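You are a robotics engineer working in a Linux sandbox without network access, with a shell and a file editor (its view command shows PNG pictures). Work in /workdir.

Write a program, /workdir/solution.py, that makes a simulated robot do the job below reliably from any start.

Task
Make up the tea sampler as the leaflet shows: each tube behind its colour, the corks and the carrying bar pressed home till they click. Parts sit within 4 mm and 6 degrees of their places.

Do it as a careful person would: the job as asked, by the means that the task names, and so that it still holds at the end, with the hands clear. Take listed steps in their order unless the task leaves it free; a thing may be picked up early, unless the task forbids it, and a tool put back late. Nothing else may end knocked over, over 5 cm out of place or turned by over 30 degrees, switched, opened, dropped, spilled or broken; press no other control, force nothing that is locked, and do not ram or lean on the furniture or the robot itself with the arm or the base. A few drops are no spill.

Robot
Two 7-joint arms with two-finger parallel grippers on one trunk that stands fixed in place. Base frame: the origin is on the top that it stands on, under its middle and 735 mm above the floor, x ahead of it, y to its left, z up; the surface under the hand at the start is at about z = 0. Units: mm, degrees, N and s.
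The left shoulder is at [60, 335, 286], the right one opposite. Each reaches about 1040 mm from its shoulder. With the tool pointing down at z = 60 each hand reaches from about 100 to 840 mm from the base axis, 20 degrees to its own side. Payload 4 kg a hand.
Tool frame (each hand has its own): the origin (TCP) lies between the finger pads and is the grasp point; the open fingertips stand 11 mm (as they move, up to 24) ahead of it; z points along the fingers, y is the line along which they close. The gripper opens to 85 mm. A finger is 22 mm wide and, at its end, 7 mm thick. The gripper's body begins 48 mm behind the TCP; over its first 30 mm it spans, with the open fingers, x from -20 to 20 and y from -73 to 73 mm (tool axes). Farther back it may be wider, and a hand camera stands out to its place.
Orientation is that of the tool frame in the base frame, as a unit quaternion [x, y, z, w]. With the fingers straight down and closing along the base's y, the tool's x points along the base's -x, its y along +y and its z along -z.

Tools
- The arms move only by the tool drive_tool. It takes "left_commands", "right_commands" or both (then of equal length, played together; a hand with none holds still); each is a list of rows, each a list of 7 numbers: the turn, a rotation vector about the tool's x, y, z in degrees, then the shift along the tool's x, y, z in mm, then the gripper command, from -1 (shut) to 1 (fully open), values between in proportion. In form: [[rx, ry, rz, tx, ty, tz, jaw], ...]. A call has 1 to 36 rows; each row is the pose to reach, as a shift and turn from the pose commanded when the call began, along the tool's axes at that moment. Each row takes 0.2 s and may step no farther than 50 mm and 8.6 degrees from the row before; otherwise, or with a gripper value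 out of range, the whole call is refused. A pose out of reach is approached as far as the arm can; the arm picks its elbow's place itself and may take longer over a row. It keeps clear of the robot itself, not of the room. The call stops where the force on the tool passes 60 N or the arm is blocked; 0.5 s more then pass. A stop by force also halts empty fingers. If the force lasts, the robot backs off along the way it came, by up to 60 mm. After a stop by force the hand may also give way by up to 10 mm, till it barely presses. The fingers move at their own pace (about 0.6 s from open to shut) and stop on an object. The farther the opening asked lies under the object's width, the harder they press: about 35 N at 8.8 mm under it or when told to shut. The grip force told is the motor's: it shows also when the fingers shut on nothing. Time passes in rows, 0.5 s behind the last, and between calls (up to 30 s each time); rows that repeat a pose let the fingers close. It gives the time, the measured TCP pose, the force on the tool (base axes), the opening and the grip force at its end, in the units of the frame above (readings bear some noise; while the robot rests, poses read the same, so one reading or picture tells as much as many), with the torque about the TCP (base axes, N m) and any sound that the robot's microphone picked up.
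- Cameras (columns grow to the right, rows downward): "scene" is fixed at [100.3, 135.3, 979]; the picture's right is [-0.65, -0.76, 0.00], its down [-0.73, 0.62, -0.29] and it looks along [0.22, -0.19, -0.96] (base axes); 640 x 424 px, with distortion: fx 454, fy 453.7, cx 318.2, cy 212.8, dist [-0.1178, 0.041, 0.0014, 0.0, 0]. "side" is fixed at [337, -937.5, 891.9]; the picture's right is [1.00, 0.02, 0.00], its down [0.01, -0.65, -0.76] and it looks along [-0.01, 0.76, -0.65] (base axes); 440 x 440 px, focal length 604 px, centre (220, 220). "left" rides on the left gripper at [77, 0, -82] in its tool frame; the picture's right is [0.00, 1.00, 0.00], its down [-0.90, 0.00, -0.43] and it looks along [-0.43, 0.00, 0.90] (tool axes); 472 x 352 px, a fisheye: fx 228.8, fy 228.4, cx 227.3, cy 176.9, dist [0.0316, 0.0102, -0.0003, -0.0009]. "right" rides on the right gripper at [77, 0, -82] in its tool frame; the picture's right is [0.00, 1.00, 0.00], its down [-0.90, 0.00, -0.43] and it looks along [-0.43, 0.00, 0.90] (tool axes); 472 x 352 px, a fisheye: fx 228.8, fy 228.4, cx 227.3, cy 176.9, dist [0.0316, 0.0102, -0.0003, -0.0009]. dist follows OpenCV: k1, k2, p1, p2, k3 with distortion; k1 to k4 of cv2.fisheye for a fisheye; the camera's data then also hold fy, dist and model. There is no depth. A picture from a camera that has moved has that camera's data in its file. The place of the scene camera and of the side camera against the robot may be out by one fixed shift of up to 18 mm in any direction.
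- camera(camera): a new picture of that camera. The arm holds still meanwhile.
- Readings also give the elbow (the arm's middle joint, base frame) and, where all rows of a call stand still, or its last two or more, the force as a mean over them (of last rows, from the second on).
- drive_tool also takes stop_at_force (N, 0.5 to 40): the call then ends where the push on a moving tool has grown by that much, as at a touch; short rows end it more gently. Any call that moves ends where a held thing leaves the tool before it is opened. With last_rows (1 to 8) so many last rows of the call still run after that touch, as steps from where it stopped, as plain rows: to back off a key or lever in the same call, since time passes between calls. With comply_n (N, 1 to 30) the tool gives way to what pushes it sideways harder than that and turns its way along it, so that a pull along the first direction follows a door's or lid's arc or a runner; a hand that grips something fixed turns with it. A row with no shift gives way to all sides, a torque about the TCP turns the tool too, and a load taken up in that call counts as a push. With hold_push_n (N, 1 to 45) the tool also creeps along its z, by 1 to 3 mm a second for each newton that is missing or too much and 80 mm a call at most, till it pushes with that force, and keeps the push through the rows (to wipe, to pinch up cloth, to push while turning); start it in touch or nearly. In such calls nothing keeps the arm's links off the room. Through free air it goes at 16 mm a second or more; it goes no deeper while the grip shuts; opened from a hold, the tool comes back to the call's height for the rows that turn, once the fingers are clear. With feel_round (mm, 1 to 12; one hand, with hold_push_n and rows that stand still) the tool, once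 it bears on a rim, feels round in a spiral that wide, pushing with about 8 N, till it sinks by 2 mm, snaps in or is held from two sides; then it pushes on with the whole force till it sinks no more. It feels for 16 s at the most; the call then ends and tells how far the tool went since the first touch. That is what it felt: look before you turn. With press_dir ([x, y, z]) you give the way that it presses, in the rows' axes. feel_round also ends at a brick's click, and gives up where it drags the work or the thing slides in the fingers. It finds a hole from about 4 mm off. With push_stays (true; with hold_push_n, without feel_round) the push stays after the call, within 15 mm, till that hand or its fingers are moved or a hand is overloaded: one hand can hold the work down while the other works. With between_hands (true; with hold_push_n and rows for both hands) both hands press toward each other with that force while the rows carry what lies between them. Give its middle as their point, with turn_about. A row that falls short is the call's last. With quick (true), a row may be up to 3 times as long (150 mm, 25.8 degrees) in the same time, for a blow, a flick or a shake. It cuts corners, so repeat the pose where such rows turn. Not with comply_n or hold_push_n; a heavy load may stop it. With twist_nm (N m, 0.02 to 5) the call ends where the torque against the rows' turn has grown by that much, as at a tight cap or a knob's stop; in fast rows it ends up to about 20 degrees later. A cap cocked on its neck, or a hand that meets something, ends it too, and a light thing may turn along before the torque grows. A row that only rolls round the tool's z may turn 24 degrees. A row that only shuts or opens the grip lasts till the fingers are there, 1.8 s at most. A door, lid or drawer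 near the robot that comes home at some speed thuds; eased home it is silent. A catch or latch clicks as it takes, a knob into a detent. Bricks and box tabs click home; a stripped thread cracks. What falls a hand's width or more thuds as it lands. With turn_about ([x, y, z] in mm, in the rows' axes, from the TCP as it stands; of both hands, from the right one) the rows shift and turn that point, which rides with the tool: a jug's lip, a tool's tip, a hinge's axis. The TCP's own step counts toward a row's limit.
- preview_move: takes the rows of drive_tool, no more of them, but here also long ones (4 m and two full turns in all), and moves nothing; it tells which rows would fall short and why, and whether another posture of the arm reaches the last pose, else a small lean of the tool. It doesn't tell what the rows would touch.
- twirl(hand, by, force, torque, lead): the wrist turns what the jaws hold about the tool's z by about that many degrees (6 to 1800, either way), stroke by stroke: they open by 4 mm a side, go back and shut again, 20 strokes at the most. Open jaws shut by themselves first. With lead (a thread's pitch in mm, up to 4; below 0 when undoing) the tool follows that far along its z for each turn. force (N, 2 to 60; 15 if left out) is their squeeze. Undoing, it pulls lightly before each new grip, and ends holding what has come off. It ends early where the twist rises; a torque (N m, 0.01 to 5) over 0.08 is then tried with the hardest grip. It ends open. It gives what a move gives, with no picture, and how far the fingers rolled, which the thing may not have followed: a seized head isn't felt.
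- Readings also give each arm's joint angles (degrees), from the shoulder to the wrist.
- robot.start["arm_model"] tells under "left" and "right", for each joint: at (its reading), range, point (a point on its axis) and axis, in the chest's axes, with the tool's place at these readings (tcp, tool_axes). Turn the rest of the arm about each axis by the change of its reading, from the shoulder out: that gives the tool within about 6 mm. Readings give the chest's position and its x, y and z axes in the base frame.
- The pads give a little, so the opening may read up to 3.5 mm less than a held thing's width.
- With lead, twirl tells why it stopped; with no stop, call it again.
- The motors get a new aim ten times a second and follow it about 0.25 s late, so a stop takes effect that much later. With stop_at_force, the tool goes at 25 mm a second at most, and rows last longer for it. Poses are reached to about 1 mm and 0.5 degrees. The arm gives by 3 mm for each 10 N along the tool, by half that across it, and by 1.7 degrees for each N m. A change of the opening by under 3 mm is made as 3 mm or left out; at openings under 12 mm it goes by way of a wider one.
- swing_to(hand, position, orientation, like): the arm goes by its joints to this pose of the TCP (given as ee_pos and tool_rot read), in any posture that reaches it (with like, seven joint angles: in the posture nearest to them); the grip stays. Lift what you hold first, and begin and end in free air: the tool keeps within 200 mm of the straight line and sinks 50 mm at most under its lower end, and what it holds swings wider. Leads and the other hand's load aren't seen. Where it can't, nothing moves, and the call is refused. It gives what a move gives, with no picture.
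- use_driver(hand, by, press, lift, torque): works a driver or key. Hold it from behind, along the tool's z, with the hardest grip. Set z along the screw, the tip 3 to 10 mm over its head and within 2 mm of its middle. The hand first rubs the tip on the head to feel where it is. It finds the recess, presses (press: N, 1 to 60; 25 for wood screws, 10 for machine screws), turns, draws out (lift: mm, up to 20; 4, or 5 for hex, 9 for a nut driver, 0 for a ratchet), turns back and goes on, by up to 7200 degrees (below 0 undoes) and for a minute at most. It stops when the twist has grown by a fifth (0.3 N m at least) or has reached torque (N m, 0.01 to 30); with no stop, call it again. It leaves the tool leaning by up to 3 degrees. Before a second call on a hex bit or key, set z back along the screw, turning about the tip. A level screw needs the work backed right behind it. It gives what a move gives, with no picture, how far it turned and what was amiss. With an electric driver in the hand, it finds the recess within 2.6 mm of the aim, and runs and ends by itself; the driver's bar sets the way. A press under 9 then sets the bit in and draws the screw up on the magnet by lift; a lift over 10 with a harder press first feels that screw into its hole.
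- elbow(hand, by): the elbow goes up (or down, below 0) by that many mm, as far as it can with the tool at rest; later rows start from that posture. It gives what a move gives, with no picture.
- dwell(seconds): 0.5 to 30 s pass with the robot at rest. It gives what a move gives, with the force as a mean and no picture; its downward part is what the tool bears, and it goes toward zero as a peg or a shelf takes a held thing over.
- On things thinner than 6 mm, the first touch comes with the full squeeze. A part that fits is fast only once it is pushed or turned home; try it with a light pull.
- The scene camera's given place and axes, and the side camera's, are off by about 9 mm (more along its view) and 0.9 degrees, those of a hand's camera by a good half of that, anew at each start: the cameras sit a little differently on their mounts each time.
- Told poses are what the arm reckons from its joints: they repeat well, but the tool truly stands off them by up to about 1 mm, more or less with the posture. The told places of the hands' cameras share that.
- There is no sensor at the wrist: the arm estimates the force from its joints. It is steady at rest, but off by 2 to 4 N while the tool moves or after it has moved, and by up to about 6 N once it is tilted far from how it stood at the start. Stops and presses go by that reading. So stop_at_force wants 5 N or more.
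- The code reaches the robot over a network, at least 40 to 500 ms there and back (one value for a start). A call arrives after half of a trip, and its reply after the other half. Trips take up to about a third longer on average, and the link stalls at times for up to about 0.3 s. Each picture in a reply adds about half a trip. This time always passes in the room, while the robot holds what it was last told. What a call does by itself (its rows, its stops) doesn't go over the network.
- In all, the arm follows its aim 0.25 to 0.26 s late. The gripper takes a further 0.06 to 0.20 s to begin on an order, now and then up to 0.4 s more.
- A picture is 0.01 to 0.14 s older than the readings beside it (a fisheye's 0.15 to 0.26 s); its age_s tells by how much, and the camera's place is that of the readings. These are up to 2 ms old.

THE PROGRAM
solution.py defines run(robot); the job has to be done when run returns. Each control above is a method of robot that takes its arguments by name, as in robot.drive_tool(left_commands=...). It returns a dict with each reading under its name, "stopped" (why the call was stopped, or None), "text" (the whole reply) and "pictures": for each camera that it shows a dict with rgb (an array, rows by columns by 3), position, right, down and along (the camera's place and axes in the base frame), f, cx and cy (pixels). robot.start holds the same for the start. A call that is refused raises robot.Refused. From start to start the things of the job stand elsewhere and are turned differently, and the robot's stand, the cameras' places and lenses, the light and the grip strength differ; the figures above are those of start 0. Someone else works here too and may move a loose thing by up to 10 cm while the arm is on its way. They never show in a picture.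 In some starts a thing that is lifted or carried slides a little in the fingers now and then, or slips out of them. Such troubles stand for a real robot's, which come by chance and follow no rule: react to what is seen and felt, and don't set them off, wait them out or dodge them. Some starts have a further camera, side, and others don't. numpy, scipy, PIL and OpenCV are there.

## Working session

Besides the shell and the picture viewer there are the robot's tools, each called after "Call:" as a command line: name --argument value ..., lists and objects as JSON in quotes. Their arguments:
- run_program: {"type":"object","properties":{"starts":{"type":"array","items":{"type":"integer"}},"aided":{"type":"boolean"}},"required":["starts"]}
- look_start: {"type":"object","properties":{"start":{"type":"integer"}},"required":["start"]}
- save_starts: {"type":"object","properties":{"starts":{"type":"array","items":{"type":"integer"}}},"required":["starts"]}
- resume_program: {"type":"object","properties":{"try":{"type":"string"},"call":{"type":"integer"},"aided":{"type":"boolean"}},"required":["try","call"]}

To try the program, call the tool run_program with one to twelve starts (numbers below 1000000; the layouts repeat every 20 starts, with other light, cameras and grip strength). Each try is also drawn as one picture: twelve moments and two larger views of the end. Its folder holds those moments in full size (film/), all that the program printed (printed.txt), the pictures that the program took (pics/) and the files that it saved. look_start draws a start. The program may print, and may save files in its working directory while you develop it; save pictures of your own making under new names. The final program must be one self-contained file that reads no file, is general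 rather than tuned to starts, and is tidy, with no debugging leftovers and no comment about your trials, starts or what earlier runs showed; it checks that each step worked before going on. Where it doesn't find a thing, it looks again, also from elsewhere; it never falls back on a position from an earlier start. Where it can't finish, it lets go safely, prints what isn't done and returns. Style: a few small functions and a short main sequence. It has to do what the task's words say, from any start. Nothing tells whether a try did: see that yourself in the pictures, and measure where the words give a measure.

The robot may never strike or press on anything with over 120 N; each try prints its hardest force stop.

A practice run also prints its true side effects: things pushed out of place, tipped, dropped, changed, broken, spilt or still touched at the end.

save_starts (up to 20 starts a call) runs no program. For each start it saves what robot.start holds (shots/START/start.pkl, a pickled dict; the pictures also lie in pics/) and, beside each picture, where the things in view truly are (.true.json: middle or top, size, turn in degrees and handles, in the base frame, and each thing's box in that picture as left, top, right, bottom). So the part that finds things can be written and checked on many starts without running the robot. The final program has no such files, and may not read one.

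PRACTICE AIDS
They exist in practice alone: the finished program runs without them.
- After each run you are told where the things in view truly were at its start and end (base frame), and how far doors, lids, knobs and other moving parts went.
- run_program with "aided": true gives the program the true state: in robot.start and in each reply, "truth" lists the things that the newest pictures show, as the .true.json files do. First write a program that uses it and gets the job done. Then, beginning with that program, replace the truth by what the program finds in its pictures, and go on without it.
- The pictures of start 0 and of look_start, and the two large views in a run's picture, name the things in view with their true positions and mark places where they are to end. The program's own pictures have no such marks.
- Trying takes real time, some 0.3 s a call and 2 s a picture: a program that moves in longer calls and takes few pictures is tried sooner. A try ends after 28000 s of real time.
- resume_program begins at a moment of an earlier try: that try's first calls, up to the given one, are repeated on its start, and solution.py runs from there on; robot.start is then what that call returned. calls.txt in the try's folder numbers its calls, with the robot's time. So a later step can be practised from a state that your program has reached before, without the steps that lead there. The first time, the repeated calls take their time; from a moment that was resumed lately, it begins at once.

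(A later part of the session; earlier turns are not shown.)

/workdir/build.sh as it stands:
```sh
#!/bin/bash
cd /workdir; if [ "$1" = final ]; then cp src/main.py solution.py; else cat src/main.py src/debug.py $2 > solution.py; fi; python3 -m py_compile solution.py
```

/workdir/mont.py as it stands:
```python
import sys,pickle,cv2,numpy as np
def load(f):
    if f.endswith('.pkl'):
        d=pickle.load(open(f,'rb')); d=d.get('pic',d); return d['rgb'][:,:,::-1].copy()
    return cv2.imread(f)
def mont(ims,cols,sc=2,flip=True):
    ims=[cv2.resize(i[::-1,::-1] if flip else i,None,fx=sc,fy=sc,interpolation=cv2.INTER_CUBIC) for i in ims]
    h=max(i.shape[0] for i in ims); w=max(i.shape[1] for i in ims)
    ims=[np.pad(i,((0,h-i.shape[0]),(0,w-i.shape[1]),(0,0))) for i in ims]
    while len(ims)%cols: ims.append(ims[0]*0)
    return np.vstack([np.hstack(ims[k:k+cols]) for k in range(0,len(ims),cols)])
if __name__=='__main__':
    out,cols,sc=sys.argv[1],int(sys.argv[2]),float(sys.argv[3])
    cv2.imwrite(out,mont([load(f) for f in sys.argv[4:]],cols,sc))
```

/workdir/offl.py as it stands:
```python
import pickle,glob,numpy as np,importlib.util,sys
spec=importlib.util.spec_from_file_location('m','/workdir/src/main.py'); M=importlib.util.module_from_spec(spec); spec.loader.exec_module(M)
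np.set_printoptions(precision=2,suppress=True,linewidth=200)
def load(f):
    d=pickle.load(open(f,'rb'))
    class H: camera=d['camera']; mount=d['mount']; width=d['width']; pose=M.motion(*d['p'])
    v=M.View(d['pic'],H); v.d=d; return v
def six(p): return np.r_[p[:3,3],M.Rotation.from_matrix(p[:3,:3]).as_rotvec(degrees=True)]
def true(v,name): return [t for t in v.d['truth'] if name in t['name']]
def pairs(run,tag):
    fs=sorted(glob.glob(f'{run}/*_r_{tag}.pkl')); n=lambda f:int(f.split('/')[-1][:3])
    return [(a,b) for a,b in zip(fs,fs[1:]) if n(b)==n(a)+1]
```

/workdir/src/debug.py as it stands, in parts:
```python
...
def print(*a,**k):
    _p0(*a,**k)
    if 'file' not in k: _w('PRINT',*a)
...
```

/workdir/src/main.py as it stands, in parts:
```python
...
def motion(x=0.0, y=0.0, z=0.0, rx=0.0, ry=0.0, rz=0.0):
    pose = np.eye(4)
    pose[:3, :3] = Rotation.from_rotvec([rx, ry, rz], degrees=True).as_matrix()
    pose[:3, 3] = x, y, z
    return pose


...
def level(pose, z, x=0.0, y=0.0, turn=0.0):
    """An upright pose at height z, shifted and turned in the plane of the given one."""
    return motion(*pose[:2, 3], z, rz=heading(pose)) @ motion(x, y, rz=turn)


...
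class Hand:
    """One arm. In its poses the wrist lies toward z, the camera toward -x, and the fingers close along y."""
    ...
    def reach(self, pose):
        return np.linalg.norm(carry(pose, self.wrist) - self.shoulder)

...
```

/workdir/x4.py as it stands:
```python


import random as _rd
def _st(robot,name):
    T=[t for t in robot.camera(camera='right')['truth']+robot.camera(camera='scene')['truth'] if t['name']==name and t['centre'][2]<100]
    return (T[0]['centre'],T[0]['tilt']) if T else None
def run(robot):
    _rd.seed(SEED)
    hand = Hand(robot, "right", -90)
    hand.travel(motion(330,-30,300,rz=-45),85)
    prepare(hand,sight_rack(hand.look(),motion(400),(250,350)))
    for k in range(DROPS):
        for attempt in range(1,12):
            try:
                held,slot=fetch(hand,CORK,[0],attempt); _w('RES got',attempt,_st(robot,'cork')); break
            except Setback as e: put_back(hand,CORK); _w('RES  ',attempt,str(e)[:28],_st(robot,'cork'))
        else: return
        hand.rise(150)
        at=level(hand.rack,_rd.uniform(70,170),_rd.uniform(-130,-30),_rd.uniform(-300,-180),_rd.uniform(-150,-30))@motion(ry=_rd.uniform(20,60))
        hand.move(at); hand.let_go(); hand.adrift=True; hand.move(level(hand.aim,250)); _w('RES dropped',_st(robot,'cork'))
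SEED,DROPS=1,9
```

Call:
resume_program --try "runs/028_start131" --call 294 --aided true

```text
start 131: the program crashed; ended at 541 s after 36 calls; force stops 0; side effects: cork is still touched; picture: runs/033_start131/film.png
truly, at the start (base frame, mm): hole plate middle [263.0, 13.0, 21.0], turned -92.0 degrees; green tea tube middle [241.0, 196.0, 57.0], turned -90.0 degrees; yellow tea tube middle [241.0, 316.0, 57.0], turned -90.0 degrees; red tea tube middle [341.0, 226.0, 57.0], turned -90.0 degrees; blue tea tube middle [241.0, 256.0, 57.0], turned -90.0 degrees; white tea tube middle [341.0, 286.0, 57.0], turned -90.0 degrees; cork middle [236.0, -194.0, 22.0], turned -42.0 degrees; cork middle [251.0, -264.0, 22.0], turned -90.0 degrees; cork middle [251.0, -324.0, 22.0], turned -90.0 degrees; cork middle [331.0, -234.0, 22.0], turned -90.0 degrees; cork middle [331.0, -294.0, 22.0], turned -90.0 degrees; carrying bar middle [191.0, -4.0, 26.0], turned -90.0 degrees; sampler leaflet middle [574.0, -116.0, 133.0], turned -92.0 degrees; sampler rack middle [363.0, -4.0, 79.0], turned -90.0 degrees; sampler work board middle [301.0, -4.0, 16.0], turned -90.0 degrees
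truly, at the end (base frame, mm): hole plate middle [371.0, -4.0, 71.0], turned -90.0 degrees; green tea tube middle [370.0, 81.0, 75.0], turned -90.0 degrees; yellow tea tube middle [371.0, 39.0, 75.0], turned -90.0 degrees; red tea tube middle [372.0, -4.0, 75.0], turned -90.0 degrees; blue tea tube middle [372.0, -48.0, 75.0], turned -90.0 degrees; white tea tube middle [372.0, -90.0, 75.0], turned -90.0 degrees; cork middle [372.0, -47.0, 123.0], turned -101.0 degrees; cork middle [372.0, -4.0, 123.0], turned -151.0 degrees; cork middle [309.0, -233.0, 79.0], turned -158.0 degrees; cork middle [372.0, -90.0, 123.0], turned -90.0 degrees; cork middle [371.0, 39.0, 123.0], turned -90.0 degrees; carrying bar middle [191.0, -4.0, 26.0], turned -90.0 degrees; sampler rack middle [364.0, -4.0, 79.0], turned -90.0 degrees; sampler leaflet middle [574.0, -116.0, 133.0], turned -92.0 degrees; sampler work board middle [301.0, -4.0, 16.0], turned -90.0 degrees
Traceback (most recent call last):
  File "solution.py", line 908, in run
    hand.move(at); hand.let_go(); hand.adrift=True; hand.move(level(hand.aim,250)); _w('RES dropped',_st(robot,'cork'))
    ~~~~~~~~~^^^^
  File "solution.py", line 842, in _move
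    _m0(self,goal,*a,**k)
    ~~~^^^^^^^^^^^^^^^^^^
  File "solution.py", line 385, in move
    raise Setback(stopped or f"the {self.side} arm fell short")
<run_path>.Setback: the right arm fell short
```

```bash
cd /workdir && grep RES runs/033*/log.txt | cut -c1-200; grep -E "passed|blocked|short" runs/033*/log.txt | cut -c1-200 | head
```

```text
RES got 1 ([251.0, -323.0, 53.0], 1)
#34 541.2 r run   [307.5, -241.2, 100.3] F [0.1, -0.3, 1.3] w 26.8 30.0 el [ 179 -561  617] j -61 39 -56 145 -16 11 112 ['right hand out of reach, approached as far as the arm can: row 10 (row 10: joi
```

```bash
cd /workdir && python3 - <<'E'
from offl import *
st=pickle.load(open('runs/028_start131/start.pkl','rb'))
class R: start=st
h=M.Hand(R,'right',-90); print(h.wrist,h.shoulder,st['arm_model']['right']['range'])
for bx,by in((351,-4),(351,46),(351,-104),(301,46),(301,-4)):
    r=M.motion(bx+70,by)
    print(bx,by,[round(h.reach(M.level(r,23,*M.RIGHT)@t@M.motion(z=23))) for t in (M.motion(rz=-90)@M.motion(ry=68),M.motion(rz=-75)@M.motion(ry=68),M.motion(rz=-150)@M.motion(rx=-53),M.motion(rz=-90),M.motion(rz=-90)@M.motion(ry=35))])
E
sed -i 's/_rd.uniform(-150,-30))@motion(ry=_rd.uniform(20,60))/_rd.uniform(-100,-30))@motion(ry=_rd.uniform(20,60))/; s/^        hand.move(at); hand.let_go()/        with suppress(Setback): hand.move(at)\n        hand.let_go()/' x4.py && ./build.sh dev x4.py
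```

```text
[0, 0, np.float64(309.50051696241155)] [  57.7 -334.9  285.8] [[-175.0, 175.0], [-126.0, 126.0], [-175.0, 175.0], [2.0, 145.0], [-175.0, 175.0], [-117.0, 117.0], [-175.0, 175.0]]
351 -4 [398, 452, 452, 299, 310]
351 46 [369, 429, 436, 314, 293]
351 -104 [465, 511, 497, 294, 362]
301 46 [332, 388, 389, 270, 245]
301 -4 [364, 413, 406, 252, 265]
```

Call:
resume_program --try "runs/028_start131" --call 294 --aided true

```text
start 131: the program ran to its end; ended at 1258 s after 443 calls; force stops 0; side effects: sampler rack is still touched; picture: runs/034_start131/film.png
truly, at the start (base frame, mm): hole plate middle [263.0, 13.0, 21.0], turned -92.0 degrees; green tea tube middle [241.0, 196.0, 57.0], turned -90.0 degrees; yellow tea tube middle [241.0, 316.0, 57.0], turned -90.0 degrees; red tea tube middle [341.0, 226.0, 57.0], turned -90.0 degrees; blue tea tube middle [241.0, 256.0, 57.0], turned -90.0 degrees; white tea tube middle [341.0, 286.0, 57.0], turned -90.0 degrees; cork middle [236.0, -194.0, 22.0], turned -42.0 degrees; cork middle [251.0, -264.0, 22.0], turned -90.0 degrees; cork middle [251.0, -324.0, 22.0], turned -90.0 degrees; cork middle [331.0, -234.0, 22.0], turned -90.0 degrees; cork middle [331.0, -294.0, 22.0], turned -90.0 degrees; carrying bar middle [191.0, -4.0, 26.0], turned -90.0 degrees; sampler leaflet middle [574.0, -116.0, 133.0], turned -92.0 degrees; sampler rack middle [363.0, -4.0, 79.0], turned -90.0 degrees; sampler work board middle [301.0, -4.0, 16.0], turned -90.0 degrees
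truly, at the end (base frame, mm): hole plate middle [371.0, -4.0, 71.0], turned -90.0 degrees; green tea tube middle [370.0, 82.0, 74.0], turned -90.0 degrees; yellow tea tube middle [371.0, 39.0, 74.0], turned -90.0 degrees; red tea tube middle [372.0, -4.0, 74.0], turned -90.0 degrees; blue tea tube middle [372.0, -48.0, 74.0], turned -90.0 degrees; white tea tube middle [371.0, -90.0, 74.0], turned -90.0 degrees; cork middle [372.0, -48.0, 123.0], turned -101.0 degrees; cork middle [372.0, -4.0, 123.0], turned -151.0 degrees; cork middle [311.0, -148.0, 22.0], turned 153.0 degrees; cork middle [371.0, -90.0, 123.0], turned -90.0 degrees; cork middle [371.0, 39.0, 123.0], turned -90.0 degrees; carrying bar middle [191.0, -4.0, 26.0], turned -90.0 degrees; sampler rack middle [363.0, -4.0, 79.0], turned -90.0 degrees; sampler work board middle [301.0, -4.0, 16.0], turned -90.0 degrees; sampler leaflet middle [574.0, -116.0, 133.0], turned -92.0 degrees
```

```bash
cd /workdir && grep RES runs/034*/log.txt | cut -c1-200; grep -E "passed|blocked|short" runs/034*/log.txt | cut -c1-200 | head
```

```text
RES got 1 ([251.0, -324.0, 52.0], 1)
RES dropped ([323.0, -197.0, 22.0], 0)
RES got 1 ([323.0, -197.0, 52.0], 1)
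RES dropped ([311.0, -148.0, 22.0], 180)
RES   1 the fingers didn't get down  ([311.0, -148.0, 22.0], 180)
RES   2 something is in the hand's w ([311.0, -148.0, 22.0], 180)
RES   3 the fingers didn't get down  ([311.0, -148.0, 22.0], 180)
RES   4 the fingers didn't get down  ([311.0, -148.0, 22.0], 180)
RES   5 the fingers didn't get down  ([311.0, -148.0, 22.0], 180)
RES   6 the fingers didn't get down  ([311.0, -148.0, 22.0], 180)
RES   7 the fingers didn't get down  ([311.0, -148.0, 22.0], 180)
RES   8 the fingers didn't get down  ([311.0, -148.0, 22.0], 180)
RES   9 the fingers didn't get down  ([311.0, -148.0, 22.0], 180)
RES   10 something is in the hand's w ([311.0, -148.0, 22.0], 180)
RES   11 the fingers didn't get down  ([311.0, -148.0, 22.0], 180)
```

```bash
cd /workdir && awk '/RES dropped \(\[311/{f=1} f' runs/034*/log.txt | cut -c1-210 | sed -e 's/ el \[.*\] j [-0-9 ]*//' | grep -v -E " r find|_r_find" | head -70; cd runs/034*; python3 ../../mont.py ../../v/a.png 3 1.3 $(ls *_r_inspect.pkl | sed -n 3,4p) $(ls *fallen*.pkl | head -1)
```

```text
RES dropped ([311.0, -148.0, 22.0], 180)
    search (311,-152):0.37 (338,-175):0.27 (426,-379):0.26 (148,-363):0.24 (451,-172):0.22 (426,-309):0.22 (391,-135):0.21 (450,-239):0.21 (285,-380):0.21 (427,-254):0.21 (376,-380):0.21 (175,-380):0.21
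    search (310,-142):0.48 (390,100):0.45 (329,-40):0.41 (333,-124):0.39 (389,-107):0.36 (193,-122):0.36 (333,76):0.36 (391,49):0.35 (332,32):0.34 (328,2):0.33 (252,-81):0.31 (330,-83):0.30
    choose_grip turn -90 tilt -0 reach 325
#66 590.8 r inspect   [309.6, -142.0, 199.9] F [-0.6, 0.2, 0.8] w 40.0 0.0
#67 596.3 r inspect  {'stop_at_force': 12} [310.0, -142.1, 84.8] F [0.4, 0.1, 0.5] w 40.0 0.2
#68 PIC 023_r_inspect
    locate cork_outline [ 311.1  -143.81   35.      0.      0.     -0.02] score 0.47 d [ 0.98 -1.76  0.    0.    0.    0.  ] TRUE cork d [0.1  4.19 0.  ] yaw 153.0 tilt 180
    cork_posture lean 180 [ 311.1  -147.66   -0.02] score 0.68 TRUE cork d [0.1  0.34 0.  ] yaw 153.0 tilt 180
    choose_grip turn -30 tilt -0 reach 320
#69 598.3 r inspect   [310.0, -142.3, 199.9] F [0.6, -0.1, 0.6] w 40.0 0.0
#70 600.7 r inspect   [310.9, -152.0, 200.1] F [-0.5, -0.1, 0.6] w 40.0 0.0
#71 606.2 r inspect  {'stop_at_force': 12} [310.9, -151.9, 84.9] F [-0.5, -1.0, 0.3] w 40.0 0.1
#72 PIC 024_r_inspect
    locate cork_outline [ 306.58 -148.89   35.      0.      0.     -0.02] score 0.30 d [-4.53  3.15  0.    0.    0.    0.  ] TRUE cork d [-4.42 -0.89  0.  ] yaw 153.0 tilt 180
    cork_posture lean 180 [ 310.43 -147.79   -0.02] score 0.53 TRUE cork d [-0.57  0.21  0.  ] yaw 153.0 tilt 180
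    choose_grip turn -60 tilt -0 reach 262
#73 608.1 r inspect   [310.5, -152.0, 199.8] F [0.0, -0.4, 0.8] w 40.0 0.1
#74 609.8 r inspect   [192.3, -122.1, 199.7] F [0.5, -0.4, 0.9] w 40.0 0.1
#75 615.2 r inspect  {'stop_at_force': 12} [193.2, -122.0, 84.9] F [0.4, -1.0, 2.0] w 40.0 0.1
#76 PIC 025_r_inspect
    locate cork_outline [ 191.66 -120.8    35.      0.      0.     -0.02] score 0.31 d [-1.46  1.2   0.    0.    0.    0.  ] TRUE carrying bar d [   0.66 -116.8     1.  ] yaw -90.0 tilt 0
    cork_posture lean 71 [ 188.91 -115.3   179.98] score 0.38 TRUE carrying bar d [  -2.09 -111.3     1.  ] yaw -90.0 tilt 0
    search (444,-217):0.32 (445,-261):0.31 (444,-298):0.31 (311,-153):0.29 (442,-383):0.29 (158,-278):0.29 (282,-398):0.28 (158,-336):0.27 (241,-398):0.27 (444,-324):0.26 (442,-159):0.26 (323,-397):0.26
    search (340,-89):0.54 (327,80):0.52 (327,44):0.51 (327,-52):0.51 (182,-121):0.47 (327,-8):0.45 (195,-85):0.44 (272,-112):0.41 (195,9):0.39 (343,-143):0.39 (195,61):0.39 (391,46):0.39
    choose_grip turn -90 tilt -0 reach 325
#86 629.8 r turn_fallen_cork   [310.1, -142.8, 200.1] F [0.2, -0.2, 0.9] w 40.4 0.0
#87 635.3 r turn_fallen_cork  {'stop_at_force': 12} [310.0, -142.0, 85.0] F [-0.3, -0.5, 0.7] w 40.4 0.0
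#88 PIC 030_r_turn_fallen_cork
    cork_posture lean 180 [ 311.21 -147.55   -0.02] score 0.66 TRUE cork d [0.21 0.45 0.  ] yaw 153.0 tilt 180
    choose_grip turn -90 tilt -0 reach 323
#89 637.3 r turn_fallen_cork   [309.4, -141.9, 199.5] F [0.1, -0.9, 1.1] w 40.4 0.2
#90 638.3 r turn_fallen_cork   [310.9, -147.6, 199.5] F [-0.3, -0.7, 1.3] w 40.4 0.0
#91 643.7 r turn_fallen_cork  {'stop_at_force': 12} [310.6, -147.5, 86.9] F [-0.1, -1.0, 1.0] w 40.4 0.0
#92 645.1 r pick  {'stop_at_force': 12} [310.3, -146.9, 73.1] F [-0.6, -0.8, 1.9] w 40.4 0.1
#93 647.0 r pick  {'stop_at_force': 8} [311.9, -147.7, 55.2] F [-0.5, -1.4, 1.7] w 40.4 0.1['stopped in row 7 (right hand): touch']
RES   1 the fingers didn't get down  ([311.0, -148.0, 22.0], 180)
    search (313,-148):0.44 (332,-121):0.33 (279,-115):0.33 (257,-138):0.32 (380,-107):0.31 (430,-374):0.29 (419,-124):0.26 (432,-241):0.21 (145,-243):0.21 (267,-373):0.21 (153,-300):0.21 (326,-374):0.21
    search (312,-143):0.62 (374,-153):0.37 (198,113):0.37 (374,80):0.37 (374,31):0.37 (335,-125):0.37 (392,127):0.35 (336,-58):0.35 (369,-121):0.34 (272,126):0.34 (365,6):0.34 (375,-67):0.34
    choose_grip turn -30 tilt -0 reach 326
#104 662.5 r inspect   [311.8, -143.4, 200.2] F [0.4, 0.2, 1.4] w 39.6 0.1
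#105 667.9 r inspect  {'stop_at_force': 12} [311.9, -143.0, 84.8] F [-0.7, 0.4, 1.9] w 39.6 0.2
#106 PIC 035_r_inspect
    locate cork_outline [ 309.2  -143.19   35.      0.      0.     -0.02] score 0.42 d [-2.91 -0.15  0.    0.    0.    0.  ] TRUE cork d [-1.8   4.81  0.  ] yaw 153.0 tilt 180
    cork_posture lean 180 [ 310.85 -148.69   -0.02] score 0.51 TRUE cork d [-0.15 -0.69  0.  ] yaw 153.0 tilt 180
    choose_grip turn -0 tilt 15 reach 388
#107 669.9 r inspect   [312.4, -143.2, 199.8] F [0.1, -0.6, 1.1] w 39.6 0.1
#108 671.7 r inspect   [292.6, -148.8, 200.5] F [0.4, -1.6, 0.7] w 39.6 0.0
#109 677.2 r inspect  {'stop_at_force': 12} [292.9, -147.8, 84.7] F [0.3, -1.0, 0.9] w 39.6 0.1
#110 PIC 036_r_inspect
    locate cork_outline [ 309.85 -151.49   35.      0.      0.     -0.02] score 0.44 d [-3.26 -3.44  0.    0.    0.    0.  ] TRUE cork d [-1.15 -3.49  0.  ] yaw 153.0 tilt 180
    cork_posture lean 180 [ 310.95 -147.64   -0.02] score 0.56 TRUE cork d [-0.05  0.36  0.  ] yaw 153.0 tilt 180
    choose_grip turn -30 tilt -0 reach 371
#111 679.2 r inspect   [293.2, -148.2, 200.5] F [-0.2, -0.7, 1.4] w 39.6 0.1
#112 681.0 r inspect   [374.2, -152.6, 199.8] F [0.3, -1.1, 0.6] w 39.6 0.1
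#113 685.9 r inspect  {'stop_at_force': 12} [375.4, -153.0, 106.6] F [0.6, -1.9, 1.6] w 39.6 0.0['stopped in row 8 (right hand): touch']
RES   2 something is in the hand's w ([311.0, -148.0, 22.0], 180)
    search (310,-154):0.46 (393,-132):0.33 (333,-128):0.31 (451,-125):0.30 (277,-117):0.28 (428,-377):0.27 (266,-375):0.22 (152,-246):0.22 (323,-376):0.21 (153,-332):0.21 (178,-376):0.20 (195,-126):0.20
    search (383,87):0.58 (311,-143):0.47 (383,-110):0.36 (329,45):0.34 (255,-79):0.34 (333,-122):0.33 (248,98):0.32 (269,121):0.31 (333,112):0.31 (333,76):0.30 (332,-40):0.30 (332,-9):0.30
    choose_grip turn -0 tilt 10 reach 368
#124 701.7 r inspect   [297.5, -142.9, 199.7] F [-0.7, -0.6, 0.7] w 40.4 0.1
#125 707.2 r inspect  {'stop_at_force': 12} [297.0, -142.9, 84.9] F [0.6, -0.9, 0.7] w 40.4 0.1
#126 PIC 041_r_inspect
    locate cork_outline [ 309.71 -145.44   35.      0.      0.     -0.02] score 0.36 d [-1.4 -2.4  0.   0.   0.   0. ] TRUE cork d [-1.29  2.56  0.  ] yaw 153.0 tilt 180
    cork_posture lean 180 [ 309.71 -147.64   -0.02] score 0.48 TRUE cork d [-1.29  0.36  0.  ] yaw 153.0 tilt 180
    choose_grip turn -90 tilt -0 reach 318
#127 709.2 r inspect   [297.5, -143.6, 200.4] F [0.1, -0.7, 0.5] w 40.4 0.1
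#128 712.6 r inspect   [310.2, -153.9, 199.6] F [-0.1, -0.3, 0.8] w 40.4 0.1
#129 718.1 r inspect  {'stop_at_force': 12} [310.0, -154.0, 85.2] F [0.0, -1.5, 1.2] w 40.4 0.1
#130 PIC 042_r_inspect
```

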